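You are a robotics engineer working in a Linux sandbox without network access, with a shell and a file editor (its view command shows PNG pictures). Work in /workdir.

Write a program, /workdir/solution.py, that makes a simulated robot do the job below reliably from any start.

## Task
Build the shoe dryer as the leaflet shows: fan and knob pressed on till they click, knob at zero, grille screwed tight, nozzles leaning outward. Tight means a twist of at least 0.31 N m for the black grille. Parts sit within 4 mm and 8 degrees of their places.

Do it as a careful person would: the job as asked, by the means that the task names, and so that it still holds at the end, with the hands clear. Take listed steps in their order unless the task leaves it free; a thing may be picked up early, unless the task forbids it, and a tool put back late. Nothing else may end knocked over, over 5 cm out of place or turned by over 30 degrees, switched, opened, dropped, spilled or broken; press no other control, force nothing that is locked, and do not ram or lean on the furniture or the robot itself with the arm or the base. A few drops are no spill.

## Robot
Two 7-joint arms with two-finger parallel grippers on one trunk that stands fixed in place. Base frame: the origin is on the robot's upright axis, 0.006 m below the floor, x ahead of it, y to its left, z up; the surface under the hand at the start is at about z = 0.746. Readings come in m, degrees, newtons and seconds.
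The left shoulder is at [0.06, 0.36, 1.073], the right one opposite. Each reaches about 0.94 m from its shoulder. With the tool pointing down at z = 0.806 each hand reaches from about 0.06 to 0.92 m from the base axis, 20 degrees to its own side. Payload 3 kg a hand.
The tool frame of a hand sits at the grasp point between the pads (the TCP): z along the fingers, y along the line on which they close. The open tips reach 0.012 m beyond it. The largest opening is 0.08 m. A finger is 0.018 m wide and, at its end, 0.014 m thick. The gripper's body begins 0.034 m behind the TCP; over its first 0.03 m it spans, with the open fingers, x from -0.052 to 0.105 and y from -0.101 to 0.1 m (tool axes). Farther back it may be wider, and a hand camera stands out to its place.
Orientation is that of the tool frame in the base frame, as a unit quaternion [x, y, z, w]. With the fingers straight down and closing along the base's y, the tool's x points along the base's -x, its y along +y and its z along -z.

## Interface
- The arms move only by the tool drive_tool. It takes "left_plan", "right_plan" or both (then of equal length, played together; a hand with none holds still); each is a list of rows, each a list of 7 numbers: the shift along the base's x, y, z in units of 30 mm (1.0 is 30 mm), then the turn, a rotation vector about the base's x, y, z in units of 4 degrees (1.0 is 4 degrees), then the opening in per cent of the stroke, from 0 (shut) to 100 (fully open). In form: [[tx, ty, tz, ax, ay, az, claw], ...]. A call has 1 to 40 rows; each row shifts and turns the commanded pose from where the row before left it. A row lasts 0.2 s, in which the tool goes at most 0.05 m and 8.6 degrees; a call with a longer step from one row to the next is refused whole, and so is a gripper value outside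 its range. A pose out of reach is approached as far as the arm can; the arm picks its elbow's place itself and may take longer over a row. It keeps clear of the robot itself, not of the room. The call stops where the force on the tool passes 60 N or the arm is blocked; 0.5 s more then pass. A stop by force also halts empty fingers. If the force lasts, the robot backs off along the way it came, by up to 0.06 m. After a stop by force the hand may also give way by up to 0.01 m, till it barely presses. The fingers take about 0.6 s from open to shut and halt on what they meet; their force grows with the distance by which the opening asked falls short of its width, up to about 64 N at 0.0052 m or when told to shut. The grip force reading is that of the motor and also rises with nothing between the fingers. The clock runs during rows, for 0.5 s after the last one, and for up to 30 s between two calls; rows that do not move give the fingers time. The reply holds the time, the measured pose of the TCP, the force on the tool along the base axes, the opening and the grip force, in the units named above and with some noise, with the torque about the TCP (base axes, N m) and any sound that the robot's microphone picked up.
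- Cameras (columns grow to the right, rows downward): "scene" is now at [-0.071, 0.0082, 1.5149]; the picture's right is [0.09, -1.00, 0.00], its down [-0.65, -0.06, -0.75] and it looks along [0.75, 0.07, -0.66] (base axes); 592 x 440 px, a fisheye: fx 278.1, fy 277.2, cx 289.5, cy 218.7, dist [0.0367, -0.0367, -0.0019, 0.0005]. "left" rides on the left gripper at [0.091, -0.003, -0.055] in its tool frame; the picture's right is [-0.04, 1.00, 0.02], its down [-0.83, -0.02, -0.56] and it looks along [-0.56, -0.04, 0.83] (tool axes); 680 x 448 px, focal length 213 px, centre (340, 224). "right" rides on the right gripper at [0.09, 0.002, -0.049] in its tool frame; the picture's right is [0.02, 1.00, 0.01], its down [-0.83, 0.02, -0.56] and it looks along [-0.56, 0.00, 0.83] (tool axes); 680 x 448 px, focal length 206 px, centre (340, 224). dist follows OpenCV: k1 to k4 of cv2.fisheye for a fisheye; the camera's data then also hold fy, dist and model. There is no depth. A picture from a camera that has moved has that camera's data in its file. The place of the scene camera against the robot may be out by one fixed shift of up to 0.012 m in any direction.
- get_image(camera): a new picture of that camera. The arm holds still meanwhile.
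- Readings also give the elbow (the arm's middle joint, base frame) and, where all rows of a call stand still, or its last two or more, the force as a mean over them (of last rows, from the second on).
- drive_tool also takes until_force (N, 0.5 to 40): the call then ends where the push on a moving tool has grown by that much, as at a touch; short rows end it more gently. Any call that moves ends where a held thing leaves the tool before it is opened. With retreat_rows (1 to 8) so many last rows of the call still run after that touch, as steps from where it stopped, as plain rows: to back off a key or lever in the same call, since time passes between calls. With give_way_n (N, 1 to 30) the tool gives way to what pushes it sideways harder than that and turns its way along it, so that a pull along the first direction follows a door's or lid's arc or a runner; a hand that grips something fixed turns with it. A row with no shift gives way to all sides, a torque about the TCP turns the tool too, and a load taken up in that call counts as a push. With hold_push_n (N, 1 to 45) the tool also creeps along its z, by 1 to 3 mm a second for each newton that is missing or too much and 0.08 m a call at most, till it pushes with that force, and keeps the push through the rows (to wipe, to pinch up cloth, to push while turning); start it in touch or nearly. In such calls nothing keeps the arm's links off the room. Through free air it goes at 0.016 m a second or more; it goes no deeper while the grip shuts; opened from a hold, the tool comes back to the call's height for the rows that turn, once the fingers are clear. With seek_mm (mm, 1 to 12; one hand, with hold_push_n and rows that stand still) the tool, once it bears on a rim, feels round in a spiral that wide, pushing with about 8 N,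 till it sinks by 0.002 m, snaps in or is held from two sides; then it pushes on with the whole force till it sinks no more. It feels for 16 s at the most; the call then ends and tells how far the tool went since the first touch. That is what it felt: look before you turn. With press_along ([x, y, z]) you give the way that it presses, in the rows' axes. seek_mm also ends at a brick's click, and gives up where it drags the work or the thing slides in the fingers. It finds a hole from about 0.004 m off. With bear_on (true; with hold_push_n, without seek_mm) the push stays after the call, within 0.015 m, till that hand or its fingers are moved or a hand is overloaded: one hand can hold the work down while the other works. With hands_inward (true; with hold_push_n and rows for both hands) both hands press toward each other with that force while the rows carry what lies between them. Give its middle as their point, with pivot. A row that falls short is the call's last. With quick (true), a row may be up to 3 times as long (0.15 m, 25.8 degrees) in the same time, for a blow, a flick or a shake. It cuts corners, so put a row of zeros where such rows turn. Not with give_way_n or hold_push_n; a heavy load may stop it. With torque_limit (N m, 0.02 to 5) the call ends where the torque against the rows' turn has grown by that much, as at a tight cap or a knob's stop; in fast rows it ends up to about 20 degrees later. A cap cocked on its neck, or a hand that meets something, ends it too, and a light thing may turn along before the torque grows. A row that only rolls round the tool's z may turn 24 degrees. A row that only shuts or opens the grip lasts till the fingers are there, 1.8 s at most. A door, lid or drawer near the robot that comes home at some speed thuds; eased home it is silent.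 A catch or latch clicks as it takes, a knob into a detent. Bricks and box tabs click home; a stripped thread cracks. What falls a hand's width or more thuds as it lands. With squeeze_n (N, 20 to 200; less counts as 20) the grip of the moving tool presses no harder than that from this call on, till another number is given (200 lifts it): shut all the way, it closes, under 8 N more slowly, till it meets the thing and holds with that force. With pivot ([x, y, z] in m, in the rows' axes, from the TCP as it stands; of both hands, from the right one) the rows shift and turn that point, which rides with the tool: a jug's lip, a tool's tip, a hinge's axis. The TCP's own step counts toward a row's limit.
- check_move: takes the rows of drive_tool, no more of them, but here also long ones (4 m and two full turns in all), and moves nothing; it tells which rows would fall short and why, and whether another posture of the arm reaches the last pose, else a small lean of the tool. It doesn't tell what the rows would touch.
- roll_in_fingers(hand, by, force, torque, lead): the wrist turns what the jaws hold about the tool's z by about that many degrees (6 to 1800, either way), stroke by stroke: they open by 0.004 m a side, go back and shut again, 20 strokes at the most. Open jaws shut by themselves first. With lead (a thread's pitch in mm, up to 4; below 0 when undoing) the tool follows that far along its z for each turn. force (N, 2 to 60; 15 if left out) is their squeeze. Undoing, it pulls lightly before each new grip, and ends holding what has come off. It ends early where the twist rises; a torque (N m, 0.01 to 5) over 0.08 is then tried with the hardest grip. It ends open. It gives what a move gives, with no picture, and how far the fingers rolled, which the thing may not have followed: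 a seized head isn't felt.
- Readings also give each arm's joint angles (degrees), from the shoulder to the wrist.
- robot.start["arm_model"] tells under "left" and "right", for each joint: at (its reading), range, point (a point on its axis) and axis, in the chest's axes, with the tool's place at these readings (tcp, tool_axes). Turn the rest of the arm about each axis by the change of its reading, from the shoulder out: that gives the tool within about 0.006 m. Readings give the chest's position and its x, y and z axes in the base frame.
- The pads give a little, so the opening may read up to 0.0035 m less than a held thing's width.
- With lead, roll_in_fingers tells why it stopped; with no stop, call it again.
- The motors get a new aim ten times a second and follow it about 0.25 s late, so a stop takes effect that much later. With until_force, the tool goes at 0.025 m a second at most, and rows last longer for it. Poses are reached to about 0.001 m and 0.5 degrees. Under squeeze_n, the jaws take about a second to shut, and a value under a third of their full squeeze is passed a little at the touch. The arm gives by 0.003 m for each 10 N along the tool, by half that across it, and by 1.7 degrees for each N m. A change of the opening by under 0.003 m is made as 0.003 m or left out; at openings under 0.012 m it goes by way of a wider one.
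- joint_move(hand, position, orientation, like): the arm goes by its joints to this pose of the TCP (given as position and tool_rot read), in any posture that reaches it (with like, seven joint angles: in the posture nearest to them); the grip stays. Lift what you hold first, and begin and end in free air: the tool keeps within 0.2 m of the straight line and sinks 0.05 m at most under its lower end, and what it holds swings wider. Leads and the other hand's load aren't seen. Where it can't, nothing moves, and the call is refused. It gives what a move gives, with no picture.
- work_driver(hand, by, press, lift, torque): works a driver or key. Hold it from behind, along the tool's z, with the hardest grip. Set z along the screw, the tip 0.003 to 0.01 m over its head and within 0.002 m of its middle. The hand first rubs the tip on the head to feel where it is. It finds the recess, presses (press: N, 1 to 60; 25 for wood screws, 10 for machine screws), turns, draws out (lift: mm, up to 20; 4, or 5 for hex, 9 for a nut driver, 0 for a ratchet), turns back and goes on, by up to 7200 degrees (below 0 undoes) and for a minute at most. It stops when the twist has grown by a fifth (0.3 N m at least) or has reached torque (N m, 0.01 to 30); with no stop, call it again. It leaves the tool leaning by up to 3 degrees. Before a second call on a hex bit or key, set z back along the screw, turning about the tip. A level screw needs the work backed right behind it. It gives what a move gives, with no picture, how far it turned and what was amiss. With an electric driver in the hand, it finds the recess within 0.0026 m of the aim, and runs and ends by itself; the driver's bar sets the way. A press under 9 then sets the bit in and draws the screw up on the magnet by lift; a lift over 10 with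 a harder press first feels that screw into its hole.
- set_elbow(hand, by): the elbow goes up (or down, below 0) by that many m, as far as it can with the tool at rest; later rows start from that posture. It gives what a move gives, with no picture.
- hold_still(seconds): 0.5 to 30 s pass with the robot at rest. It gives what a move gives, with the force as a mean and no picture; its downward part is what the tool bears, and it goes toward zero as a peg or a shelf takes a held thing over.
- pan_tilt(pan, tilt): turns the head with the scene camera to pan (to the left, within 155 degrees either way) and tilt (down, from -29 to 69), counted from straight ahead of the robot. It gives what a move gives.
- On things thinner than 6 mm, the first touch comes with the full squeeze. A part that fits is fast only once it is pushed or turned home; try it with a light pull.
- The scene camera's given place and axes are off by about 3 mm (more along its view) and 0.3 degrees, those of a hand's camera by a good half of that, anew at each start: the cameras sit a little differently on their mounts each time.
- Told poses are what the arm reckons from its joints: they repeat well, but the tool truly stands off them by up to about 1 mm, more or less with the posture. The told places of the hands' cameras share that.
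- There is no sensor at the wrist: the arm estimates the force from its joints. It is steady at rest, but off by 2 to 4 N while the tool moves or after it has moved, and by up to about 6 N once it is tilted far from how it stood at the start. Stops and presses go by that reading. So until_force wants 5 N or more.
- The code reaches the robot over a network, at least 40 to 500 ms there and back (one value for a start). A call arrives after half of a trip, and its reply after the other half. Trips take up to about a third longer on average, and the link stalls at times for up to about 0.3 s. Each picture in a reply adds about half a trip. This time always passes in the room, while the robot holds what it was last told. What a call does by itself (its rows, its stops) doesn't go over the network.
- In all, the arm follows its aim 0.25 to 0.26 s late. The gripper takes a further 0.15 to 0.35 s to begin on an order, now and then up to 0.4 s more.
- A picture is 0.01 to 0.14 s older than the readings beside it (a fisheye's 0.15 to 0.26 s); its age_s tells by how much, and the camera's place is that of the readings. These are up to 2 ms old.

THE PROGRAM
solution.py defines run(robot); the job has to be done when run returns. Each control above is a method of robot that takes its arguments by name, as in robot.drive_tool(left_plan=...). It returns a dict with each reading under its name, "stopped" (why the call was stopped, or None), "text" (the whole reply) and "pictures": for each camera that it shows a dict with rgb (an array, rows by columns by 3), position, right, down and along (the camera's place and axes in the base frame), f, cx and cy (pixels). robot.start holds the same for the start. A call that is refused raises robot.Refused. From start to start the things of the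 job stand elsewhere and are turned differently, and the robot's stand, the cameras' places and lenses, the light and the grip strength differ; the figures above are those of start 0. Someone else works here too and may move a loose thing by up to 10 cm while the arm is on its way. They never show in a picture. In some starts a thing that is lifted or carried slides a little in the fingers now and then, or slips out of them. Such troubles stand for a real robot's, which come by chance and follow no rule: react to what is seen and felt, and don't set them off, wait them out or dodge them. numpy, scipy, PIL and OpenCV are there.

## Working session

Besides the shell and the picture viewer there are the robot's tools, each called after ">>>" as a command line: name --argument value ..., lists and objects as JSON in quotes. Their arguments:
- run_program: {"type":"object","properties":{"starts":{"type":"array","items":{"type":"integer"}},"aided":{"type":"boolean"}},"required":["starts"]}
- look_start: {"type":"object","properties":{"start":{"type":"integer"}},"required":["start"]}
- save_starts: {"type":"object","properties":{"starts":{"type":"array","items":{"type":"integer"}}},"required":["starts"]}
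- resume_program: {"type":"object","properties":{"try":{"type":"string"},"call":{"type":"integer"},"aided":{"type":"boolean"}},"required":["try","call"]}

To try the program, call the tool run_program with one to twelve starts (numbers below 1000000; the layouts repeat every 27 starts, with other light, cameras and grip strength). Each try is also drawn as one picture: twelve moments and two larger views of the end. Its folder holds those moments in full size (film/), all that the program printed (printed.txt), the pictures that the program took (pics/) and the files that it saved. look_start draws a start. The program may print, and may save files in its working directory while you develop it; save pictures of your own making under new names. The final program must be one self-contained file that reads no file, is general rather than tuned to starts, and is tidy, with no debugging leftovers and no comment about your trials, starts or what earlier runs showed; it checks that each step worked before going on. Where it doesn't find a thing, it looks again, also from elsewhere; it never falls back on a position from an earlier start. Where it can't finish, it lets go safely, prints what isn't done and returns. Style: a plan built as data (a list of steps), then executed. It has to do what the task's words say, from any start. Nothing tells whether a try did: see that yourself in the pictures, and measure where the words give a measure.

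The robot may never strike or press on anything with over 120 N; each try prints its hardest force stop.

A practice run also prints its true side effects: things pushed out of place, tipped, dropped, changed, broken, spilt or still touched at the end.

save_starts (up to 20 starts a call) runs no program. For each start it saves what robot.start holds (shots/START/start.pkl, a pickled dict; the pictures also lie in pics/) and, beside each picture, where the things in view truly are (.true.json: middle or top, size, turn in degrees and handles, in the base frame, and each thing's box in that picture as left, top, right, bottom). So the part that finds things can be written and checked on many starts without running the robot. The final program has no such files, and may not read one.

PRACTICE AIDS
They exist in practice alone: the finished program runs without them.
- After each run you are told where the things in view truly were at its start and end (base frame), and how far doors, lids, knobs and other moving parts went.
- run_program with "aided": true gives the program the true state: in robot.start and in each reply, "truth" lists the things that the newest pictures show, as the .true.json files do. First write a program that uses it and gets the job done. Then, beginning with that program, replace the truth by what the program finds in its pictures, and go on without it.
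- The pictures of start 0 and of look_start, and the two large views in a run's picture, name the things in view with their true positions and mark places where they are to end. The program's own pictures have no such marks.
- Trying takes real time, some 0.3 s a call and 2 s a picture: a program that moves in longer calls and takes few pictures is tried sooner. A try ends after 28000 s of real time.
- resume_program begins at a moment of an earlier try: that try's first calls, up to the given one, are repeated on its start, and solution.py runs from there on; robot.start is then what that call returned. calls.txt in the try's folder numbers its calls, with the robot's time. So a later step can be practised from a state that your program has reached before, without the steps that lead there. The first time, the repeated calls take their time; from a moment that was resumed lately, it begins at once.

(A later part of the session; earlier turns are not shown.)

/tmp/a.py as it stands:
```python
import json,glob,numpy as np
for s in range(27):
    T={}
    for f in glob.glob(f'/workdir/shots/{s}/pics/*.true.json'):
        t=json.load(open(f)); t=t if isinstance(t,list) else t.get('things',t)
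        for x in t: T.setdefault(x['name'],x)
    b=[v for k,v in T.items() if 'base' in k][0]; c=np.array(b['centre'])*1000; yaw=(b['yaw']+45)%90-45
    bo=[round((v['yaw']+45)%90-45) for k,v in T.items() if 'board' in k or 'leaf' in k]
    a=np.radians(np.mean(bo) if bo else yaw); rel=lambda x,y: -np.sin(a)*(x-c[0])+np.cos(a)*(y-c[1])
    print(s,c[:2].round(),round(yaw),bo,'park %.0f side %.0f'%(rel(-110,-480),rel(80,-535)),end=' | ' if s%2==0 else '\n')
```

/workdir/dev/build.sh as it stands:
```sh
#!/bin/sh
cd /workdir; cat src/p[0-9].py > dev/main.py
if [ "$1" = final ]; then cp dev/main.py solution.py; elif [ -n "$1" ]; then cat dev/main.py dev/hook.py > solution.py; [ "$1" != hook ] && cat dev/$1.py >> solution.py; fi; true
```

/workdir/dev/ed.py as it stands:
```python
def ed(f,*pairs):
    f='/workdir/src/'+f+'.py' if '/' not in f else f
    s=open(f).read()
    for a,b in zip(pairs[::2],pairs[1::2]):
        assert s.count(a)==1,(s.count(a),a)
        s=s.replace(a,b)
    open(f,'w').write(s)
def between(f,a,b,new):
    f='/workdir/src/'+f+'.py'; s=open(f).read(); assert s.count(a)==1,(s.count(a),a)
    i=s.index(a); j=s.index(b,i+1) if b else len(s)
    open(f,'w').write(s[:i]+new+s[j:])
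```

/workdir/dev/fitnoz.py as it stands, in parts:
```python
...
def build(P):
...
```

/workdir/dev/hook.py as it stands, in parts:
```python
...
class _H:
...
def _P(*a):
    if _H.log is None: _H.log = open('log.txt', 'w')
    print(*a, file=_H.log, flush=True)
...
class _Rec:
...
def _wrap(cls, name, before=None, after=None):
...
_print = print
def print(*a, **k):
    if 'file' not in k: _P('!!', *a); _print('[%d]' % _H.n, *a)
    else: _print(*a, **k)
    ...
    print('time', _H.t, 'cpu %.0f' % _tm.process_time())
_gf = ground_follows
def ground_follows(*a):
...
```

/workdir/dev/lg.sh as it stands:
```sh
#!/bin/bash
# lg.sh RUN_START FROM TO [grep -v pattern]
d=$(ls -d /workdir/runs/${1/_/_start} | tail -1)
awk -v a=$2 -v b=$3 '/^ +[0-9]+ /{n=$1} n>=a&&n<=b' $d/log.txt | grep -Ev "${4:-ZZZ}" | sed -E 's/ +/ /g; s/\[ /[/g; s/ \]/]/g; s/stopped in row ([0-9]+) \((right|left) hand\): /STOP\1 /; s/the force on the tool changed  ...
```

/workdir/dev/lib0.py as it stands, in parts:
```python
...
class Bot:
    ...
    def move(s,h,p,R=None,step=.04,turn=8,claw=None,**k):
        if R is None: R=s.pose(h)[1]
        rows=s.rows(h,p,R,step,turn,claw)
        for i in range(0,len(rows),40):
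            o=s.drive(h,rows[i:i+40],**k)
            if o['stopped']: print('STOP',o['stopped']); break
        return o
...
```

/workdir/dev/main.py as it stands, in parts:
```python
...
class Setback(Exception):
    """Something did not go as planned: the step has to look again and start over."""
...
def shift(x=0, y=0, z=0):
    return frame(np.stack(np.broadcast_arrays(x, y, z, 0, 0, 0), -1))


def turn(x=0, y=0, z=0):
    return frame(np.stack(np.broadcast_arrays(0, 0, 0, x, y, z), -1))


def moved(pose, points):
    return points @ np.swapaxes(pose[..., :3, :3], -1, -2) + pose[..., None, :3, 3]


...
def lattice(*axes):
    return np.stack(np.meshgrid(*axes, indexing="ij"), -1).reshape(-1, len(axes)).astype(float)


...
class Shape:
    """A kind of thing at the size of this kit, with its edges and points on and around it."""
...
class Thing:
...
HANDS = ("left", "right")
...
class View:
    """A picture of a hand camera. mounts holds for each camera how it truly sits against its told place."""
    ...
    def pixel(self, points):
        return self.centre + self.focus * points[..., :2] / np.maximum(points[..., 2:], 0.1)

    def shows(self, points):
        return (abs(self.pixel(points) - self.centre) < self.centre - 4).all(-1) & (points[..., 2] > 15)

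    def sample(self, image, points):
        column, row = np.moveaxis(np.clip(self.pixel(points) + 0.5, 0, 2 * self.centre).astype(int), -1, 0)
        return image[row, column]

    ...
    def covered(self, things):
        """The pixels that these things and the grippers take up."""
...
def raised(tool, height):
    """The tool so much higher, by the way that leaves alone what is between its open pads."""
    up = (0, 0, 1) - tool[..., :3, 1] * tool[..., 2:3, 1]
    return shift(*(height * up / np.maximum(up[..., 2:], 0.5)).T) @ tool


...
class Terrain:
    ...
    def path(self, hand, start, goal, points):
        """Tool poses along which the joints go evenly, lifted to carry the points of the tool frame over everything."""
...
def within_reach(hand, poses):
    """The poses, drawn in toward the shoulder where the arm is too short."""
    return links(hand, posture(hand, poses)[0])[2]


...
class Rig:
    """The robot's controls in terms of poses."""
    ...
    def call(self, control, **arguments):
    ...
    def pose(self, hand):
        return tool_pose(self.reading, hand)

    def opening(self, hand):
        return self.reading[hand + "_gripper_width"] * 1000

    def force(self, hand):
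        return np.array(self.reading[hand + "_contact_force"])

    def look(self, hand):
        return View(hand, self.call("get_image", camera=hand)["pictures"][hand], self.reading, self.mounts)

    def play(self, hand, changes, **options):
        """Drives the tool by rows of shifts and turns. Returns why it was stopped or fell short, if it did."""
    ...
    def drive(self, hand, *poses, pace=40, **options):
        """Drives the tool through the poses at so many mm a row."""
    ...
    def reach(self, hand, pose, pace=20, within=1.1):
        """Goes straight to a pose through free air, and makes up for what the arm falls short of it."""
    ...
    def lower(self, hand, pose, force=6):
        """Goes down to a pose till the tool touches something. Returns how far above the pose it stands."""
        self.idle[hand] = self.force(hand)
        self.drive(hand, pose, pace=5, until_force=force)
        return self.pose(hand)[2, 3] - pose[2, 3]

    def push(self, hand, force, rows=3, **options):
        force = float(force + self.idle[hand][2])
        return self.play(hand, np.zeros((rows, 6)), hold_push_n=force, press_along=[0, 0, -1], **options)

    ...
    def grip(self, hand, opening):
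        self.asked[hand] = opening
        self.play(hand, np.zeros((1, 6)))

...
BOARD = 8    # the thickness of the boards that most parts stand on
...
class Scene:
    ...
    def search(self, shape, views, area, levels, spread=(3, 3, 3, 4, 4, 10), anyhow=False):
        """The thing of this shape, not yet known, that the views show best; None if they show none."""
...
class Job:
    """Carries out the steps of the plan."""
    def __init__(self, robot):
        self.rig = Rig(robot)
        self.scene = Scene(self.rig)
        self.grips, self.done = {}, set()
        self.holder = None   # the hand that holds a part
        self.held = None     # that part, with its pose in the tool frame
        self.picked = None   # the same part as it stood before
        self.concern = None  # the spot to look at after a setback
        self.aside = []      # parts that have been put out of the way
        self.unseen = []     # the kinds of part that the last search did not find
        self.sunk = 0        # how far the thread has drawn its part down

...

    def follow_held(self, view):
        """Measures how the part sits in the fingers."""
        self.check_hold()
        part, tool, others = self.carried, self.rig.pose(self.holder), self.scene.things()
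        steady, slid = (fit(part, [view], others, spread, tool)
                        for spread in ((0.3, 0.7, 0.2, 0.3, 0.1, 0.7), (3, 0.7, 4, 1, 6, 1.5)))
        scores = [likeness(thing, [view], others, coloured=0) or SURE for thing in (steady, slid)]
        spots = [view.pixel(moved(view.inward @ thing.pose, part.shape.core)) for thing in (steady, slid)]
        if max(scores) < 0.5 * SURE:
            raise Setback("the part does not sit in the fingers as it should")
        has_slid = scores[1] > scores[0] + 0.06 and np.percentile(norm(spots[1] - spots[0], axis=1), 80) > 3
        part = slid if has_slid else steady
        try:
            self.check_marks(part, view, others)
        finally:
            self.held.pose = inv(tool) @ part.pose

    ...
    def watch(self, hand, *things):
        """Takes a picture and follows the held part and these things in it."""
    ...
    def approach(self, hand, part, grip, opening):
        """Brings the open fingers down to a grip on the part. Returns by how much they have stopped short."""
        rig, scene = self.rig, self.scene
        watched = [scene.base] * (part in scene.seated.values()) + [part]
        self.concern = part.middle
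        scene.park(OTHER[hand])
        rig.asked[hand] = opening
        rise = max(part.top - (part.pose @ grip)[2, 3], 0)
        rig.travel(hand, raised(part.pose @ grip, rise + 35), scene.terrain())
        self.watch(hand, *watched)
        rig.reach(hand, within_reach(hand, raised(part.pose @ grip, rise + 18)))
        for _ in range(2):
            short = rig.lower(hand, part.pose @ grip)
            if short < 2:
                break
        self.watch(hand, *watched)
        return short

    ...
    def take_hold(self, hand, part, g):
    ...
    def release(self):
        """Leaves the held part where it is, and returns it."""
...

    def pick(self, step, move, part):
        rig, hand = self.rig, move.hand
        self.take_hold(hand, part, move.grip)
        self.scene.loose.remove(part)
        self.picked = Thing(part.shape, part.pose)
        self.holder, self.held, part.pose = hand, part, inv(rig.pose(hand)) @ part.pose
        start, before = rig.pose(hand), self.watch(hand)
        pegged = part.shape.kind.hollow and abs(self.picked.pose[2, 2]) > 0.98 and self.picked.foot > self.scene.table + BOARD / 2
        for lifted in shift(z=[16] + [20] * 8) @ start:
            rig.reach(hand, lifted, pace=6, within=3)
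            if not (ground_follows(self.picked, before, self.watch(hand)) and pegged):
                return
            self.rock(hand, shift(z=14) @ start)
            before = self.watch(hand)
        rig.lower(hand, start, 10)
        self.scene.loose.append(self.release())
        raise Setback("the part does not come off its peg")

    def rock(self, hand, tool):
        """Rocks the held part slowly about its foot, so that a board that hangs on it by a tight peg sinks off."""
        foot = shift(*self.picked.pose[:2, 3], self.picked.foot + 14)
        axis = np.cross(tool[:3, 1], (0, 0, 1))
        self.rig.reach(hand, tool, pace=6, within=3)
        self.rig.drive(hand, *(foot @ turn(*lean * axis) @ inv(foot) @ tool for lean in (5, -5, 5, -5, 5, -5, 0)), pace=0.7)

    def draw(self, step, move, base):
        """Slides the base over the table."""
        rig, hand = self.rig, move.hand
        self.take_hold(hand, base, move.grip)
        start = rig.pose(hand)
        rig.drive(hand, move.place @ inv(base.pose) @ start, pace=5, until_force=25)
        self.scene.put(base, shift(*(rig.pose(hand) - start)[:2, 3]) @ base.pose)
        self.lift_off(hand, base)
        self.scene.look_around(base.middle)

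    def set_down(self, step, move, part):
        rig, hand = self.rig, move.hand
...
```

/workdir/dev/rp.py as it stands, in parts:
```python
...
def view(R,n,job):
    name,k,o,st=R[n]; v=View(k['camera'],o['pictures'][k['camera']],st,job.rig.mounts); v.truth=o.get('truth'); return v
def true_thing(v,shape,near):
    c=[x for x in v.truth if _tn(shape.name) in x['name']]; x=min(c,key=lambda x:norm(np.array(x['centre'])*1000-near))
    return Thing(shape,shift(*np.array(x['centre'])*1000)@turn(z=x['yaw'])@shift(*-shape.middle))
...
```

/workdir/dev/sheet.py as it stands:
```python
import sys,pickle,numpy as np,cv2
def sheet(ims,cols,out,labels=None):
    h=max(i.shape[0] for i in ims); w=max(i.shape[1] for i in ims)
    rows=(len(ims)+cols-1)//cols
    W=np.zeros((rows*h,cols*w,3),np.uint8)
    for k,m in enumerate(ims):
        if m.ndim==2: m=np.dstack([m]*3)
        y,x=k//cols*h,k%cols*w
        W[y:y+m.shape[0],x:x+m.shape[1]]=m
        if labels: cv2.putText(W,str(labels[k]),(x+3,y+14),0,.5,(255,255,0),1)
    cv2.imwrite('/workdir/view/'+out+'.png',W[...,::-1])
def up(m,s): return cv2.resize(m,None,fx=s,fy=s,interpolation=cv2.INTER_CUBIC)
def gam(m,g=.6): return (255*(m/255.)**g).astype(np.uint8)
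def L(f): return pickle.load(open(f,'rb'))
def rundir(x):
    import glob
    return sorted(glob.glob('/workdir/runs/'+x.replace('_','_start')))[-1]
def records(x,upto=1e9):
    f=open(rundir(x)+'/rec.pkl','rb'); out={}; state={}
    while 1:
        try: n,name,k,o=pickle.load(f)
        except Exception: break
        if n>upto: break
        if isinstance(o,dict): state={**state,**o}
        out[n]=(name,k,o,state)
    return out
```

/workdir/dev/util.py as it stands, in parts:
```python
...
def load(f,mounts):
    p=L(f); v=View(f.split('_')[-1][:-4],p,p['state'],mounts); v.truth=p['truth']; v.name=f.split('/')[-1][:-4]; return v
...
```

```bash
cd /workdir/dev; cat > g0.py <<'E'
from rp import *
import re
D=L('gf.pkl') if os.path.exists('gf.pkl') else []
done={d['run'] for d in D}
for d in sorted(glob.glob('/workdir/runs/0*')):
    run=os.path.basename(d)
    if run in done or not os.path.exists(d+'/log.txt') or not os.path.exists(d+'/rec.pkl'): continue
    ls=open(d+'/log.txt').read().split('\n'); m=[l for l in ls if 'SURVEY' in l]
    if not m: continue
    scale=float(m[0].split()[2]); seqs=[]; cur=None
    for a,b in zip(ls,ls[1:]):
        if 'close_on' in a: cur=[]; seqs.append(cur)
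        g=re.match(r' +(\d+) img \w+ pick/watch',a); h=re.search(r'held (nozzle|long duct|short duct)',b)
        if g and h and cur is not None: cur.append((int(g[1]),h[1]))
    seqs=[s for s in seqs if len(s)>1]; want={n for s in seqs for n,_ in s}
    f=open(d+'/rec.pkl','rb'); st={}; got={}
    while 1:
        try: n,name,k,o=pickle.load(f)
        except Exception: break
        if isinstance(o,dict): st={**st,**{a:b for a,b in o.items() if a not in('pictures','truth')}}
        if n in want: got[n]=(k['camera'],o['pictures'][k['camera']],dict(st),o.get('truth'))
    for s in seqs: D.append(dict(run=run,scale=scale,kind=s[0][1],calls=[n for n,_ in s],shots=[got[n] for n,_ in s]))
pickle.dump(D,open('gf.pkl','wb')); print(len(D))
E
python3 - < g0.py; ls -la gf.pkl
cat > g1.py <<'E'
from rp import *
D=L('gf.pkl'); M={h:np.eye(4) for h in HANDS}
def cases():
    for d in D:
        V=[]
        for cam,p,st,T in d['shots']:
            v=View(cam,p,st,M); v.truth=T; v.F=st[cam+'_contact_force'][2]; V.append(v)
        if not V[0].truth: continue
        part=true_thing(V[0],Shape(d['kind'],d['scale']),V[0].tool[:3,3])
        bn='nozzle board' if d['kind']=='nozzle' else 'duct board'
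        for i in range(0,len(V)-1,2):
            b=[[x for x in v.truth if x['name']==bn] for v in (V[0],V[i],V[i+1])]
            if not all(b): rise=None; on=None
            else: rise=1000*(b[2][0]['foot_top_z'][1]-b[1][0]['foot_top_z'][1]); on=part.foot-1000*b[0][0]['foot_top_z'][0]
            yield d['run']+':%d'%d['calls'][i],part,V[i],V[i+1],rise,on
E
cat g1.py - > /tmp/a.py <<'E'
for name,part,before,after,rise,on in cases():
    ground = part.pose[:3, 3] * (1, 1, 0) + lattice(range(-60, 61), range(-60, 61), part.foot)
    old, new = (moved(view.inward, ground) for view in (before, after))
    bare = cv2.erode(np.uint8(~before.covered([part])), np.ones((13, 13))) > 0
    telling = (before.shows(old) & before.shows(new) & before.sample(bare, old) & before.sample(bare, new) & (norm(before.pixel(old) - before.pixel(new), axis=1) > 2))
    c=[np.corrcoef(before.sample(before.grain, old[telling]), after.sample(after.grain, (new+a*(old-new))[telling]))[0, 1] for a in (0,.5,.8,1)] if telling.sum()>10 else []
    if not c or c[0]<0.5 or (rise or 0)>1: print(name[2:],part.shape.name[:5],'dz%.0f'%(after.tool-before.tool)[2,3],'rise',rise and round(rise),telling.sum(),np.array(c),'dF%.1f'%(after.F-before.F))
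E
python3 - < /tmp/a.py
```

```text
223
-rw-r--r-- 1 agent agent 449823008 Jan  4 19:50 gf.pkl
9_start19:366 nozzl dz16 rise 0.0 8552 [ 0.44  0.06 -0.05 -0.04] dF-1.6
9_start19:599 nozzl dz15 rise 0.0 8612 [ 0.43  0.11 -0.02  0.02] dF-2.8
9_start19:623 nozzl dz16 rise 0.0 9083 [0.47 0.18 0.06 0.02] dF-2.2
9_start26:350 nozzl dz15 rise 0.0 8031 [ 0.46  0.1  -0.    0.01] dF-0.5
0_start12:526 short dz16 rise 0.0 7877 [ 0.04  0.02 -0.08  0.02] dF-0.7
0_start12:582 nozzl dz16 rise 0.0 8757 [ 0.42  0.04 -0.11 -0.12] dF-4.4
0_start12:605 nozzl dz16 rise 0.0 7257 [0.48 0.28 0.12 0.04] dF-3.0
0_start19:451 nozzl dz16 rise 0.0 8774 [ 0.42  0.04 -0.04 -0.03] dF-1.3
0_start19:475 nozzl dz16 rise 0.0 7307 [ 0.46  0.27  0.04 -0.03] dF-1.1
0_start19:603 nozzl dz15 rise 0.0 8735 [0.48 0.2  0.08 0.04] dF-1.8
0_start19:656 short dz16 rise 0.0 8776 [ 0.49 -0.23  0.    0.08] dF-1.0
0_start19:687 nozzl dz16 rise 0.0 9250 [ 0.4   0.01 -0.01  0.03] dF-2.0
0_start8:376 nozzl dz15 rise 0.0 9078 [ 0.21 -0.04  0.01 -0.1 ] dF-1.6
0_start8:400 nozzl dz16 rise 0.0 7717 [0.43 0.24 0.05 0.  ] dF-0.8
0_start8:456 short dz15 rise 0.0 7342 [ 0.36  0.1  -0.03 -0.08] dF0.1
0_start8:487 nozzl dz16 rise 0.0 8965 [ 0.47  0.15 -0.   -0.06] dF-1.3
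1_start0:324 long  dz18 rise 0.0 9462 [ 0.47  0.11 -0.03 -0.06] dF-1.8
1_start0:565 long  dz15 rise 0.0 6717 [0.   0.12 0.19 0.23] dF-3.7
1_start1:214 nozzl dz18 rise 0.0 7446 [0.09 0.18 0.21 0.18] dF-0.4
1_start13:503 nozzl dz18 rise 0.0 8641 [-0.03  0.03  0.03  0.  ] dF-1.1
1_start13:626 long  dz16 rise 0.0 4557 [0.27 0.23 0.28 0.35] dF-0.1
1_start13:722 nozzl dz17 rise 0.0 8112 [0.35 0.17 0.08 0.02] dF-1.6
1_start13:844 short dz16 rise 0.0 6430 [0.29 0.13 0.08 0.05] dF-0.8
1_start13:892 short dz16 rise 0.0 5698 [0.23 0.09 0.1  0.18] dF-2.3
1_start19:384 long  dz18 rise 0.0 10100 [ 0.13 -0.    0.06  0.09] dF0.8
1_start19:476 nozzl dz18 rise 0.0 8730 [ 0.28  0.19  0.03 -0.04] dF0.4
1_start19:531 nozzl dz12 rise 0.0 7322 [0.47 0.3  0.12 0.05] dF-1.0
1_start19:561 short dz17 rise 0.0 8724 [ 0.07 -0.03  0.04 -0.01] dF-0.9
1_start19:645 short dz18 rise 0.0 9043 [0.48 0.02 0.05 0.14] dF-2.7
1_start19:788 nozzl dz13 rise 0.0 9093 [0.4  0.16 0.12 0.07] dF-2.0
1_start19:813 nozzl dz12 rise 0.0 9240 [ 0.44  0.16  0.03 -0.05] dF-1.1
1_start19:871 short dz18 rise 0.0 9233 [ 0.49 -0.06 -0.02 -0.02] dF-1.0
1_start19:985 short dz16 rise 0.0 6355 [0.17 0.05 0.04 0.07] dF-0.5
1_start19:1009 nozzl dz16 rise 0.0 9025 [ 0.38 -0.1  -0.1  -0.01] dF-1.3
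1_start2:255 nozzl dz14 rise 0.0 8733 [0.37 0.2  0.12 0.09] dF-2.5
1_start2:358 long  dz18 rise 0.0 9818 [ 0.31  0.01 -0.02  0.07] dF1.2
1_start2:462 long  dz15 rise None 9064 [ 0.48 -0.03 -0.09 -0.02] dF-2.0
1_start22:405 long  dz18 rise 0.0 9907 [ 0.06 -0.08  0.    0.01] dF0.2
1_start22:461 nozzl dz13 rise 0.0 8745 [ 0.44  0.04 -0.05 -0.03] dF-0.7
1_start22:664 short dz18 rise 0.0 9956 [ 0.13  0.09 -0.    0.06] dF0.2
1_start4:627 long  dz18 rise 0.0 9413 [0.27 0.04 0.08 0.08] dF-1.4
1_start4:697 nozzl dz17 rise None 6290 [0.08 0.05 0.11 0.18] dF1.0
1_start4:717 nozzl dz15 rise 0.0 7587 [ 0.45 -0.02 -0.08 -0.12] dF-1.5
1_start5:494 short dz18 rise 0.0 9579 [ 0.48 -0.   -0.03  0.01] dF1.1
1_start5:540 long  dz18 rise 0.0 8969 [ 0.26 -0.16  0.07  0.12] dF-2.4
1_start5:596 nozzl dz18 rise 0.0 8618 [0.25 0.02 0.06 0.05] dF-1.9
1_start5:788 nozzl dz18 rise 0.0 7082 [0.19 0.08 0.18 0.16] dF-1.3
1_start5:838 short dz16 rise 0.0 8767 [ 0.36 -0.17 -0.02  0.06] dF-3.4
1_start5:865 short dz16 rise 0.0 5209 [0.13 0.08 0.1  0.13] dF-1.2
1_start5:953 nozzl dz17 rise 0.0 5639 [0.39 0.04 0.04 0.05] dF-2.0
1_start6:386 long  dz18 rise 0.0 9369 [0.35 0.   0.04 0.1 ] dF-3.2
1_start6:941 nozzl dz18 rise 0.0 6043 [0.48 0.21 0.12 0.05] dF2.3
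1_start6:977 short dz18 rise 0.0 8199 [0.44 0.06 0.07 0.03] dF-1.7
1_start6:1001 short dz18 rise 0.0 9522 [ 0.42 -0.09 -0.   -0.06] dF-2.3
1_start6:1111 short dz16 rise 0.0 6190 [ 0.17 -0.04  0.03  0.16] dF-1.6
1_start6:1130 short dz16 rise 0.0 8786 [0.37 0.13 0.15 0.1 ] dF-1.3
1_start9:415 nozzl dz18 rise 0.0 8569 [0.35 0.18 0.04 0.04] dF-1.4
1_start9:469 short dz19 rise 0.0 9062 [ 0.48 -0.08 -0.09 -0.04] dF-0.4
1_start9:586 short dz16 rise 0.0 4802 [0.29 0.13 0.11 0.13] dF-0.7
1_start9:612 short dz15 rise 0.0 5656 [0.08 0.09 0.16 0.23] dF0.4
1_start9:703 short dz16 rise 0.0 5974 [0.17 0.13 0.19 0.22] dF1.0
1_start9:836 short dz16 rise 0.0 4965 [0.35 0.12 0.08 0.1 ] dF-0.3
1_start9:951 short dz16 rise 0.0 4746 [0.3  0.22 0.18 0.18] dF1.2
1_start9:2277 short dz16 rise None 8620 [-0.15  0.19 -0.   -0.01] dF-3.0
1_start9:2495 short dz16 rise 0.0 3899 [0.49 0.29 0.13 0.06] dF-1.4
1_start9:2553 short dz16 rise 0.0 8365 [ 0.38 -0.11  0.03  0.  ] dF0.3
1_start9:2621 short dz16 rise None 6311 [0.26 0.24 0.27 0.29] dF-1.3
3_start10:496 short dz16 rise 0.0 8666 [ 0.41 -0.03 -0.09 -0.  ] dF-0.8
3_start10:527 nozzl dz16 rise 19 9406 [-0.01  0.07  0.54  0.76] dF-6.0
3_start10:533 nozzl dz5 rise 5 8558 [0.47 0.71 0.8  0.83] dF0.3
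3_start10:559 nozzl dz15 rise 22 9397 [-0.05  0.15  0.51  0.6 ] dF-6.6
3_start10:565 nozzl dz6 rise 6 9051 [0.38 0.66 0.78 0.8 ] dF1.0
3_start10:594 nozzl dz15 rise 20 9343 [-0.03  0.18  0.6   0.72] dF-5.4
3_start10:600 nozzl dz6 rise 7 8410 [0.51 0.75 0.81 0.82] dF-0.8
3_start10:626 nozzl dz16 rise 20 9295 [-0.03  0.18  0.58  0.67] dF-8.3
3_start10:632 nozzl dz5 rise 6 9200 [0.49 0.71 0.8  0.83] dF0.8
3_start10:660 nozzl dz16 rise 22 9314 [-0.    0.08  0.56  0.66] dF-7.0
3_start10:666 nozzl dz5 rise 7 9249 [0.48 0.73 0.82 0.84] dF0.9
3_start10:692 nozzl dz16 rise 23 9269 [-0.03  0.14  0.55  0.59] dF-6.1
3_start10:698 nozzl dz6 rise 7 9299 [0.41 0.71 0.82 0.84] dF0.8
3_start10:726 nozzl dz15 rise 22 9302 [-0.05  0.21  0.51  0.54] dF-6.4
3_start10:732 nozzl dz5 rise 7 9271 [0.59 0.77 0.82 0.83] dF1.1
3_start14:559 nozzl dz16 rise 0.0 2870 [0.27 0.33 0.48 0.51] dF-3.5
3_start14:763 short dz15 rise 0.0 6519 [0.19 0.16 0.24 0.27] dF-0.6
3_start2:272 nozzl dz15 rise 0.0 8556 [0.44 0.15 0.06 0.05] dF-2.4
3_start4:534 nozzl dz15 rise None 7682 [ 0.47  0.04 -0.03 -0.13] dF0.0
1_start1:440 long  dz16 rise 0.0 9947 [ 0.34 -0.08 -0.05  0.02] dF-1.8
1_start1:608 nozzl dz16 rise None 6284 [0.31 0.1  0.13 0.18] dF-3.0
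1_start1:651 nozzl dz17 rise 19 8359 [ 0.15  0.07 -0.22  0.37] dF-5.4
1_start1:657 nozzl dz6 rise 6 8359 [-0.18 -0.03  0.53  0.75] dF-1.1
1_start1:664 nozzl dz6 rise 7 8310 [-0.08 -0.12  0.51  0.74] dF-0.9
1_start1:671 nozzl dz6 rise 7 8333 [-0.09 -0.1   0.52  0.73] dF-1.9
1_start1:678 nozzl dz6 rise 7 8362 [-0.06 -0.16  0.48  0.74] dF-2.2
1_start1:685 nozzl dz3 rise 4 7934 [-0.01  0.46  0.72  0.75] dF-2.1
1_start1:692 nozzl dz3 rise 4 8217 [-0.03  0.37  0.66  0.74] dF-2.2
1_start1:699 nozzl dz2 rise 1 2120 [0.68 0.7  0.64 0.59] dF-8.9
1_start10:470 short dz16 rise 0.0 8288 [ 0.45 -0.16 -0.1   0.01] dF-1.6
1_start10:493 short dz16 rise 0.0 8608 [ 0.42 -0.06 -0.09  0.01] dF0.2
1_start10:522 nozzl dz16 rise 22 9126 [-0.01  0.35  0.63  0.63] dF-8.0
1_start10:529 nozzl dz6 rise 8 8856 [0.49 0.71 0.8  0.84] dF-0.6
1_start10:603 nozzl dz17 rise 26 7609 [-0.07  0.13  0.28  0.28] dF-5.1
1_start10:609 nozzl dz6 rise 10 7222 [0.14 0.3  0.34 0.35] dF-1.5
1_start10:616 nozzl dz6 rise 0.0 7881 [0.46 0.4  0.31 0.24] dF-0.8
1_start10:700 nozzl dz16 rise 20 8684 [0.12 0.28 0.38 0.33] dF-5.2
1_start10:706 nozzl dz5 rise 7 8285 [0.48 0.5  0.55 0.62] dF-2.2
1_start2:264 nozzl dz15 rise 0.0 7312 [ 0.46  0.15 -0.01 -0.07] dF-1.1
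1_start2:526 nozzl dz15 rise 15 8438 [0.   0.01 0.19 0.16] dF-6.3
1_start2:532 nozzl dz6 rise 0.0 8328 [ 0.44  0.06 -0.05 -0.04] dF-2.2
1_start2:631 nozzl dz16 rise None 7801 [ 0.37  0.02  0.03 -0.08] dF-3.1
1_start2:719 nozzl dz16 rise 0.0 8699 [ 0.33  0.04 -0.04 -0.05] dF-2.6
1_start2:742 nozzl dz16 rise 16 7481 [ 0.07 -0.01  0.09  0.01] dF-3.5
1_start23:317 long  dz16 rise 0.0 7335 [0.03 0.12 0.19 0.24] dF-3.9
1_start23:443 long  dz16 rise 0.0 0 [] dF-0.6
1_start23:498 long  dz16 rise None 2955 [0.4  0.41 0.44 0.48] dF-3.0
1_start23:625 short dz16 rise 0.0 8741 [ 0.31 -0.03 -0.05 -0.03] dF-2.3
1_start25:463 long  dz16 rise 0.0 0 [] dF-2.2
1_start25:495 nozzl dz16 rise 20 8511 [0.03 0.34 0.48 0.42] dF-6.5
1_start25:502 nozzl dz5 rise 8 6476 [0.49 0.66 0.7  0.69] dF-0.8
1_start25:583 nozzl dz16 rise 20 8605 [-0.03 -0.02  0.56  0.66] dF-5.8
1_start25:624 nozzl dz16 rise -3 9277 [-0.04  0.09  0.25  0.22] dF-4.4
1_start25:630 nozzl dz5 rise -8 9286 [0.38 0.58 0.56 0.48] dF-2.9
1_start25:706 nozzl dz17 rise 17 8634 [0.07 0.27 0.47 0.35] dF-6.3
1_start25:712 nozzl dz6 rise 7 7531 [0.48 0.62 0.6  0.55] dF-1.7
1_start4:553 nozzl dz16 rise 0.0 7614 [0.44 0.07 0.2  0.13] dF-0.8
1_start4:591 nozzl dz16 rise None 7665 [ 0.45  0.06 -0.06 -0.1 ] dF-2.6
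1_start4:708 nozzl dz16 rise None 6532 [0.17 0.07 0.14 0.24] dF-1.4
1_start4:740 nozzl dz16 rise None 9081 [ 0.41 -0.14  0.06  0.07] dF-4.2
1_start4:947 short dz16 rise 0.0 10021 [0.48 0.13 0.13 0.05] dF-1.2
1_start4:981 nozzl dz16 rise 0.0 8495 [ 0.4  -0.06 -0.05 -0.01] dF-1.6
1_start4:1025 nozzl dz15 rise 0.0 7745 [-0.17  0.02  0.02  0.04] dF0.8
```

```bash
cd /workdir/dev; cat > x3.py <<'E'

def run(robot):
    rig = Rig(_Rec(robot)); h='left'; rig.asked[h]=0
    def st(tag):
        T=rig.call('get_image',camera=h)['truth']
        n=min((x for x in T if 'teal' in x['name']),key=lambda x:norm(np.array(x['centre'][:2])*1000-(893,447))); b=[x for x in T if 'nozzle board' in x['name']]
        _print(tag, '%.0f'%rig.reading['time_s'], rig.pose(h)[:3,3], rig.force(h), 'w%.1f'%rig.opening(h), n['foot_top_z'], n['tilt'], b and (b[0]['foot_top_z'],b[0]['tilt']))
        return n['foot_top_z'][0]*1000
    s=rig.pose(h); rig.call('hold_still',seconds=2); z0=z=st('start')
    for a in range(7):
        rig.drive(h, shift(z=z-z0+8)@s, pace=4)
        for b in range(2): rig.call('hold_still',seconds=30)
        st('hung')
        rig.grip(h,27); z=st('open')
        rig.drive(h, shift(z=z-z0)@s, pace=4); rig.grip(h,0)
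E
./build.sh x3
```

```text
(no output)
```

>>> resume_program --try "031_start1" --call 650 --aided true

```text
start 1: the program ran to its end; ended at 1394 s after 58 calls; force stops 0; side effects: dryer nozzle0 is still touched; picture: runs/032_start1/film.png
truly, at the start (base frame, m): shoe dryer base middle [0.712, 0.096, 0.776], turned -96.0 degrees; short black duct middle [0.751, -0.176, 0.783], turned 138.0 degrees; teal nozzle middle [0.893, 0.447, 0.795], turned 79.0 degrees; short black duct middle [0.726, -0.101, 0.783], turned 34.0 degrees; teal nozzle middle [0.824, 0.502, 0.794], turned 38.0 degrees; long white duct middle [0.806, -0.097, 0.811], turned -168.0 degrees; teal nozzle middle [0.845, 0.313, 0.794], turned 151.0 degrees; long white duct middle [0.76, -0.309, 0.803], turned 166.0 degrees; teal nozzle middle [0.754, 0.371, 0.794], turned 102.0 degrees; yellow charcoal cartridge middle [0.84, -0.288, 0.762], turned -135.0 degrees; yellow charcoal cartridge middle [0.587, -0.238, 0.769], turned -96.0 degrees; blue filter middle [0.634, 0.498, 0.754], turned 166.0 degrees; white fan wheel middle [0.625, -0.139, 0.758], turned -96.0 degrees; black grille middle [0.614, 0.368, 0.762], turned -109.0 degrees; orange timer knob middle [0.723, 0.437, 0.755], turned 87.0 degrees; duct board middle [0.695, -0.184, 0.748], turned -96.0 degrees
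truly, at the end (base frame, m): shoe dryer base middle [0.712, 0.096, 0.776], turned -96.0 degrees; short black duct middle [0.65, 0.183, 0.831], turned 84.0 degrees; teal nozzle middle [0.902, 0.445, 0.806], turned 83.0 degrees; short black duct middle [0.634, 0.024, 0.831], turned 85.0 degrees; teal nozzle middle [0.773, -0.003, 0.953], turned -95.0 degrees; long white duct middle [0.79, 0.169, 0.859], turned 85.0 degrees; teal nozzle middle [0.792, 0.181, 0.953], turned 84.0 degrees; long white duct middle [0.774, 0.01, 0.859], turned -95.0 degrees; teal nozzle middle [0.633, 0.011, 0.897], turned -95.0 degrees; yellow charcoal cartridge middle [0.704, 0.017, 0.786], turned -38.0 degrees; yellow charcoal cartridge middle [0.72, 0.175, 0.786], turned -119.0 degrees; blue filter middle [0.713, 0.096, 0.801], turned 143.0 degrees; black grille middle [0.712, 0.096, 0.81], turned 94.0 degrees; orange timer knob middle [0.636, 0.104, 0.802], turned -93.0 degrees; nozzle board middle [0.772, 0.413, 0.749], turned -99.0 degrees; shoe dryer leaflet middle [1.022, 0.207, 0.871], turned -96.0 degrees
start 924 [892.3 455.9 815.9] [ 1.4  0.7 -0.9] w22.6 [0.748, 0.844] 0 ([0.738, 0.76], 0)
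hung 987 [892.4 456.  824.8] [ 0.   1.6 -4.7] w22.6 [0.756, 0.853] 1 ([0.738, 0.769], 2)
open 989 [892.7 455.8 824.2] [2.4 1.1 0.7] w27.7 [0.748, 0.843] 0 ([0.738, 0.759], 0)
hung 1055 [891.6 456.6 823. ] [ 3.5  0.6 -5.2] w22.2 [0.754, 0.85] 1 ([0.738, 0.765], 1)
open 1056 [892.2 456.6 823.9] [ 3.9  1.6 -2.4] w27.3 [0.749, 0.844] 0 ([0.738, 0.759], 0)
hung 1121 [892.5 456.2 824.5] [ 1.9  0.6 -4.4] w22.2 [0.756, 0.852] 1 ([0.738, 0.767], 1)
open 1123 [892.6 456.2 824.7] [ 1.8  0.8 -0.1] w27.3 [0.75, 0.845] 0 ([0.738, 0.759], 0)
hung 1188 [892.8 455.9 824.5] [ 3.   2.6 -5. ] w22.2 [0.755, 0.851] 0 ([0.738, 0.764], 1)
open 1190 [892.7 455.9 824.6] [ 3.3  2.4 -1.3] w26.9 [0.75, 0.846] 1 ([0.738, 0.759], 0)
hung 1255 [892.4 456.  825.4] [ 2.5  2.  -4.7] w22.2 [0.757, 0.853] 1 ([0.738, 0.765], 1)
open 1257 [892.6 456.2 825.9] [2.2 2.1 0.2] w27.3 [0.751, 0.848] 2 ([0.738, 0.759], 0)
hung 1322 [892.3 456.6 825.3] [ 1.7  1.6 -6.3] w21.8 [0.756, 0.854] 3 ([0.738, 0.764], 1)
open 1324 [892.2 456.8 825.3] [ 1.7 -0.8 -0.1] w26.9 [0.751, 0.85] 3 ([0.738, 0.759], 0)
hung 1389 [892.2 456.3 826.2] [ 2.4  0.5 -0.5] w22.2 [0.756, 0.857] 4 ([0.738, 0.759], 0)
open 1391 [892.2 456.3 826.5] [2.2 0.2 0.3] w27.3 [0.754, 0.857] 6 ([0.738, 0.759], 0)
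```

```bash
cd /workdir/dev; python3 - <<'E'
from ed import *
between('p4','    def pick(self, step, move, part):','    def draw(self','''    def pick(self, step, move, part):
        """Takes the part up. If its board comes along, it is worked off its peg, with a new grip from time to time."""
        rig, hand = self.rig, move.hand
        for _ in range(20):
            self.take_hold(hand, part, move.grip)
            self.scene.loose.remove(part)
            self.picked = Thing(part.shape, part.pose)
            self.holder, self.held, part.pose = hand, part, inv(rig.pose(hand)) @ part.pose
            start = rig.pose(hand)
            self.watch(hand)
            if self.comes_free(hand, start):
                return
            self.rock(hand, start)
            free = self.comes_free(hand, start)
            self.follow_held(rig.look(hand), strained=True)
            if free:
                return
            rig.lower(hand, start, 10)
            self.scene.loose.append(self.release())
        raise Setback("the part does not come off its peg")

    def comes_free(self, hand, start):
        """Lifts the held part higher than a peg and tells by the weight whether the board stays behind."""
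        self.rig.reach(hand, shift(z=20) @ start, pace=6, within=3)
        load = self.tare - self.rig.weigh(hand)
        self.watch(hand)
        return load < 2.3 or self.picked.foot < self.scene.table + BOARD / 2

    def rock(self, hand, start):
        """Rocks the held part slowly about its foot, a little lifted, so that the board's weight draws the peg out."""
        foot = shift(*self.picked.pose[:2, 3], self.picked.foot)
        leans = np.outer([5, -5] * 5 + [0], self.picked.pose[:3, 0])
        self.rig.reach(hand, shift(z=12) @ start, pace=6, within=3)
        self.rig.drive(hand, *shift(z=12) @ foot @ turn(*leans.T) @ inv(foot) @ start, pace=0.5)

''')
ed('p4','''    def push(self, hand''','''    def weigh(self, hand):
        """The upward force on the tool after a short way down, which leaves the joints' friction always the same."""
        self.play(hand, np.outer((-1.5, -1.5, 0, 0, 0, 0, 0, 0), np.eye(6)[2]))
        return self.force(hand)[2]

    def push(self, hand''','''        rig.reach(hand, within_reach(hand, raised(part.pose @ grip, rise + 18)))
''','''        rig.reach(hand, within_reach(hand, raised(part.pose @ grip, rise + 20)))
        self.tare = rig.weigh(hand)
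''','''        self.sunk = 0  ''','''        self.tare = 0        # what the hand weighed empty
        self.sunk = 0  ''','''    def follow_held(self, view):
        """Measures how the part sits in the fingers."""''','''    def follow_held(self, view, strained=False):
        """Measures how the part sits in the fingers. strained: it has borne a load and may well have slid."""''',
'''axis=1), 80) > 3
''','''axis=1), 80) > 3 * (not strained)
''')
s=open('hook.py').read(); s=s[:s.index('_gf = ground_follows')]+'''_wrap(Job, 'comes_free', None, lambda s, r, c, hand, *a: _P('      LOAD %.1f' % (s.tare - _H.w), s.held.shape.name, 'free' if r else 'STUCK', 'foot %.1f' % (s.picked.foot - s.scene.table), [(x['name'][:3], round(1000 * (x['foot_top_z'][1] - x['foot_top_z'][0]))) for x in _H.truth or [] if 'board' in x['name']]))
_wrap(Rig, 'weigh', None, lambda s, r, *a: setattr(_H, 'w', r))
'''
open('hook.py','w').write(s)
E
grep -n '== STEP' ../runs/031_start25/log.txt | sed -n 9,10p
cat > rs.sh <<'E'
#!/bin/bash
# rs.sh RUN_START CALL [max setbacks]
cat > /workdir/dev/r.py <<F
_H.resume='/workdir/runs/${1/_/_start}/snap$2.pkl'
_pr = Job.prepare; _cnt = [0]
def _prep(self, step, setbacks):
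    _cnt[0] += setbacks > 0
    if _cnt[0] > ${3:-0}: raise SystemExit
    _pr(self, step, setbacks)
Job.prepare = _prep
F
/workdir/dev/build.sh r
E
chmod +x rs.sh; ./rs.sh 031_25 $(grep '== STEP first high' ../runs/031_start25/log.txt | head -1 | awk '{print $8}'); cat r.py | head -1
```

```text
670:== STEP first high nozzle 0 call 476 t 756.1 cpu 80
725:== STEP first high nozzle 1 call 513 t 835.0 cpu 81
_H.resume='/workdir/runs/031_start25/snap476.pkl'
```

>>> resume_program --try "031_start25" --call 476 --aided true

```text
start 25: the program ran to its end; ended at 1235 s after 224 calls; force stops 0; side effects: dryer nozzle0 is still touched; picture: runs/033_start25/film.png
truly, at the start (base frame, m): shoe dryer base middle [0.646, 0.284, 0.77], turned -81.0 degrees; short black duct middle [0.779, 0.012, 0.777], turned -50.0 degrees; teal nozzle middle [0.711, 0.676, 0.789], turned 111.0 degrees; short black duct middle [0.794, 0.106, 0.777], turned 137.0 degrees; teal nozzle middle [0.644, 0.651, 0.789], turned 111.0 degrees; long white duct middle [0.851, -0.05, 0.805], turned -173.0 degrees; teal nozzle middle [0.752, 0.568, 0.789], turned -69.0 degrees; long white duct middle [0.832, -0.186, 0.744], turned -179.0 degrees; teal nozzle middle [0.684, 0.542, 0.789], turned -69.0 degrees; yellow charcoal cartridge middle [0.856, 0.06, 0.755], turned 69.0 degrees; yellow charcoal cartridge middle [0.612, -0.091, 0.762], turned -80.0 degrees; blue filter middle [0.473, 0.607, 0.747], turned -110.0 degrees; white fan wheel middle [0.622, 0.017, 0.752], turned -80.0 degrees; black grille middle [0.42, 0.489, 0.747], turned -80.0 degrees; orange timer knob middle [0.579, 0.622, 0.748], turned 63.0 degrees; duct board middle [0.704, -0.008, 0.741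], turned -80.0 degrees
truly, at the end (base frame, m): shoe dryer base middle [0.646, 0.283, 0.77], turned -81.0 degrees; short black duct middle [0.561, 0.353, 0.826], turned 99.0 degrees; teal nozzle middle [0.705, 0.386, 0.952], turned 99.0 degrees; short black duct middle [0.587, 0.191, 0.826], turned -80.0 degrees; teal nozzle middle [0.732, 0.201, 0.951], turned -81.0 degrees; long white duct middle [0.705, 0.374, 0.855], turned 99.0 degrees; teal nozzle middle [0.757, 0.573, 0.788], turned -70.0 degrees; long white duct middle [0.73, 0.214, 0.855], turned -80.0 degrees; teal nozzle middle [0.589, 0.179, 0.894], turned -80.0 degrees; yellow charcoal cartridge middle [0.658, 0.202, 0.78], turned -101.0 degrees; yellow charcoal cartridge middle [0.633, 0.364, 0.78], turned -110.0 degrees; blue filter middle [0.646, 0.284, 0.795], turned -155.0 degrees; black grille middle [0.646, 0.283, 0.804], turned 95.0 degrees; orange timer knob middle [0.568, 0.271, 0.796], turned -81.0 degrees; shoe dryer leaflet middle [0.92, 0.519, 0.864], turned -80.0 degrees; nozzle board middle [0.628, 0.588, 0.742], turned -70.0 degrees
[700] second low nozzle: the fingers met something on the way down
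```

```bash
cd /workdir/dev; grep -A2 'LOAD\|!!\|== STEP' ../runs/033_start25/log.txt | grep 'LOAD\|!!\|== STEP\|held' | sed -E 's/ +/ /g' | cut -c1-150
```

```text
== STEP first high nozzle 0 call 476 t 0 cpu 1
 LOAD 2.6 nozzle STUCK foot 8.6 [('noz', 43)]
 LOAD -0.3 nozzle free foot 8.6 [('noz', 21)]
 held nozzle 0.57 0.58 [-0.1 0. -0. 0. -0. 0.1] err [ 0.5 -0.3 -0.3] yaw -0 tilt 4.1/5
== STEP second high nozzle 0 call 523 t 883.6 cpu 5
 LOAD 3.4 nozzle STUCK foot 8.5 [('noz', 39)]
 LOAD 3.5 nozzle STUCK foot 8.5 [('noz', 30)]
 held nozzle 0.36 0.49 [ 2.1 -0. 0.2 -0.2 1.2 0.5] err [0.5 0.3 0.7] yaw -0 tilt 1.1/2
 LOAD 0.0 nozzle free foot 23.3 [('noz', 21)]
== STEP first short duct 0 call 587 t 1012.9 cpu 7
 LOAD 1.3 short duct free foot 7.3 [('duc', 19)]
== STEP second short duct 0 call 613 t 1053.7 cpu 8
 LOAD -0.1 short duct free foot -0.1 [('duc', 19)]
== STEP first low nozzle 0 call 643 t 1097.1 cpu 10
 LOAD 6.9 nozzle STUCK foot 8.2 [('noz', 42)]
 LOAD 1.3 nozzle free foot 8.2 [('noz', 21)]
 held nozzle 0.66 0.67 [-0. 0. 0. -0. -0. 0.] err [ 0.2 0.2 -0.3] yaw -0 tilt 4.3/5
== STEP second low nozzle 0 call 690 t 1216.4 cpu 11
!! second low nozzle: the fingers met something on the way down
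```

```bash
cd /workdir/dev; W=150 ./lg.sh 033_25 492 502 'img'; echo ...;  W=150 ./lg.sh 033_25 546 572 'img|rock/drive'; echo ...; W=150 ./lg.sh 033_25 694 700 'img'
```

```text
 492 t786 L take_hold/approach/weigh 8 [0. 0. -3.] -> [638.8 666.6 855.2] F [-0.1 -1.1 -2.5] Tz 0.09 w52.5 E44
 493 t788 L approach/lower/drive 6 [0. -0.1 -29.7] until_force=6 -> [638.7 666.5 825.9] F [-0.5 -2.1 0.] Tz 0.03 w52.5 E46
 short 0.4
 follow nozzle 0.62 [0.2 -0.3 -0.2 -0.1 -0.1 -0.1] err [1.1 -0.9 -0.2] yaw -0 tilt 0.2/0 
 495 t790 L take_hold/close_on/grip 1 [0. 0. 0.] -> [638.6 666.4 825.8] F [-0.5 -1.9 -0.1] Tz 0.04 w42.3 E46
 held nozzle 0.52 0.54 [-0. 0.1 0. 0. 0. -0.] err [1. -0.9 -0.2] yaw -0 tilt 0.3/0
 497 t792 L comes_free/reach/drive 4 [-0.2 -0. 20.1] -> [639.2 666.8 845.3] F [1. -0.3 -7.] Tz -0.21 w42.3 E44
 498 t795 L pick/comes_free/weigh 8 [0. 0. -3.] -> [639.1 666.6 842.6] F [1.1 -0.9 -5.1] Tz -0.16 w42.3 E45
 held nozzle 0.37 0.57 [-6.5 -0.4 1.8 0.4 -4.1 0.1] err [0.6 -0.1 -0.4] yaw 1 tilt 3.8/5
 LOAD 2.6 nozzle STUCK foot 8.6 [('noz', 43)]
 500 t796 L rock/reach/drive 1 [-0.2 -0.1 -4.9] -> [638.5 666.5 838.5] F [1.1 -1.1 -4.6] Tz 0.17 w42.3 E44
 501 t805 L pick/rock/drive 40 [-4.5 -1.7 -0.5] -> [633.9 664.3 837.8] F [1.2 -1.2 -4.1] Tz 0.09 w42.3 E44
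 502 t814 L pick/rock/drive 40 [9.5 3.6 0.1] -> [644.1 668.8 837.7] F [0.5 -1. -5.5] Tz -0.07 w42.3 E45
...
 546 t964 L comes_free/reach/drive 2 [0.1 -0.2 7.5] -> [706.6 693.4 831.] F [0.5 -0.3 -4.6] Tz -0.11 w43.2 E18
 547 t967 L pick/comes_free/weigh 8 [0. 0. -3.] -> [706.5 693.7 828.7] F [-0.9 0.6 -4.1] Tz 0.1 w43.2 E17
 held nozzle 0.34 0.48 [0.1 -0.1 -0.1 -0.1 0. 0.3] err [1. -0.7 0.7] yaw 0 tilt 0.1/2
 LOAD 3.5 nozzle STUCK foot 8.5 [('noz', 30)]
 held nozzle 0.36 0.49 [2.1 -0. 0.2 -0.2 1.2 0.5] err [0.5 0.3 0.7] yaw -0 tilt 1.1/2
 550 t969 L pick/lower/drive 4 [0.1 -0.1 -16.8] until_force=10 -> [707. 693.7 822.1] F [-1.6 -1. -1.] Tz 0.02 w43.5 E17 STOP4 force
 short 10.3
 551 t970 L pick/release/bear 1 [-0.1 -0.1 0.8] -> [706.2 693.3 822.5] F [-1.8 0. -0.9] Tz -0.12 w43.5 E17
 552 t971 L pick/release/bear 1 [-0.1 -0. 0.8] -> [706.4 693.2 823.3] F [-1.7 -1.2 -1.5] Tz -0.07 w43.5 E18
 553 t972 L pick/release/bear 1 [-0.1 -0.1 0.7] -> [706.4 693.3 824.4] F [-1.3 -0.9 -1.1] Tz -0.08 w43.5 E18
 554 t973 L pick/release/bear 1 [-0. -0.1 0.8] -> [706.2 693.3 825.] F [-0.3 -1.2 -0.4] Tz 0.0 w43.5 E18
 555 t974 L pick/release/bear 1 [0. -0.1 1.] -> [706.7 692.4 825.9] F [0. -1.6 -0.2] Tz -0.03 w43.5 E17
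 556 t975 L pick/release/bear 1 [0.1 -0.2 1.] -> [706.6 692.4 827.1] F [0.1 -1.7 -0.3] Tz -0.02 w43.5 E18
 557 t976 L release/lift_off/bear 1 [0.1 -0.2 1.] -> [706.6 692.5 827.9] F [-0.4 -2.2 -0.5] Tz -0.08 w43.5 E18
 558 t977 L release/lift_off/bear 1 [0. -0.2 0.9] -> [706.7 692.5 828.7] F [-0.4 -2.2 -0.7] Tz -0.11 w43.5 E18
 559 t978 L release/lift_off/bear 1 [0. -0.2 0.9] -> [706.7 692.6 829.7] F [-0.8 -2.1 -1.2] Tz -0.08 w43.5 E18
 560 t979 L release/lift_off/bear 1 [0. -0.2 0.8] -> [707. 691.4 830.5] F [-0.7 -1.3 -1.2] Tz -0.13 w43.5 E17
 561 t980 L release/lift_off/bear 1 [0. -0.2 0.8] -> [707. 691.5 831.7] F [-0.7 -1.9 -1.5] Tz -0.09 w43.5 E17
 562 t981 L release/lift_off/bear 1 [0. -0.2 0.7] -> [707.2 691.6 832.8] F [-0.7 -1.7 -1.5] Tz -0.11 w43.5 E18
 563 t982 L release/lift_off/grip 1 [0. 0. 0.] -> [706.3 691.3 832.2] F [-0.6 -1.6 -1.6] Tz -0.14 w53.5 E18
 564 t984 L release/lift_off/drive 5 [-0.8 -0.3 56.7] -> [705.2 690.8 888.4] F [0.8 0.9 -2.7] Tz -0.06 w53.5 E17
 565 t985 L approach/travel/drive 1 [0.6 2.2 2.2] -> [706.6 692.8 891.2] F [1.3 1.2 -1.] Tz -0.13 w53.5 E16
 566 t986 L travel/reach/drive 1 [-0.1 0.1 -2.1] -> [705.4 693. 888.7] F [1.1 0.8 0.1] Tz -0.1 w53.5 E15
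 follow nozzle 0.2 [-1.1 1.8 -0.2 -0.1 -0. -0.3] err [-3.6 11.9 6.9] yaw -1 tilt 0.9/15 
 568 t988 L approach/reach/drive 1 [-0.7 2.1 -15.1] -> [705.1 695.2 874.1] F [0.1 1.4 -1.] Tz -0.01 w53.5 E16
 569 t990 L take_hold/approach/weigh 8 [0. 0. -3.] -> [705.1 695.2 870.8] F [0.4 1.1 -0.5] Tz -0.03 w53.5 E16
 570 t993 L approach/lower/drive 9 [0.3 0.1 -43.8] until_force=6 -> [705.4 695.3 826.6] F [0.2 -0.5 -0.3] Tz 0.02 w53.5 E16
 short -0.4
 follow nozzle 0.22 [1.3 -6.4 0.1 -0.1 0.1 -6.1] err [-1. 6. 7.] yaw -7 tilt 0.8/15 
 572 t994 L take_hold/reach/drive 2 [3.8 -5.5 0.2] -> [709.1 689.7 827.1] F [0.4 1.2 -2.] Tz -0.11 w53.5 E21
...
 694 t1227 L travel/reach/drive 1 [0.1 0.2 -7.7] -> [757.2 556.9 872.4] F [1.8 0.3 -0.8] Tz 0.05 w52.5 E51
 follow nozzle 0.4 [0.9 3.1 0.2 0.3 -0.1 -2.5] err [0.3 -0.2 0.6] yaw -0 tilt 0.3/0 
 696 t1228 L approach/reach/drive 1 [-0.4 2.5 -14.8] -> [756.1 560.2 857.8] F [1.9 -0.4 -1.8] Tz -0.03 w52.5 E50
 697 t1230 L take_hold/approach/weigh 8 [0. 0. -3.] -> [756.5 559.9 855.] F [2.2 -0.5 -1.5] Tz 0.01 w52.5 E51
 698 t1233 L approach/lower/drive 9 [0.3 -0.1 -43.5] until_force=6 -> [762.8 564.7 832.4] F [-0.6 -1.2 0.8] Tz 0.0 w52.5 E50 the left forearm leant on
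 short 21.0
 699 t1234 L approach/lower/drive 5 [-5.9 -4.9 -21.] until_force=6 -> [764.7 566.2 833.5] F [0.8 0. -1.2] Tz -0.05 w52.5 E50 the left forearm leant on
 short 22.1
 follow nozzle 0.44 [3.4 2.5 0.6 -0.1 -0. 1.3] err [-0.1 0.5 1.2] yaw -0 tilt 0.2/0 
!! second low nozzle: the fingers met something on the way down
```

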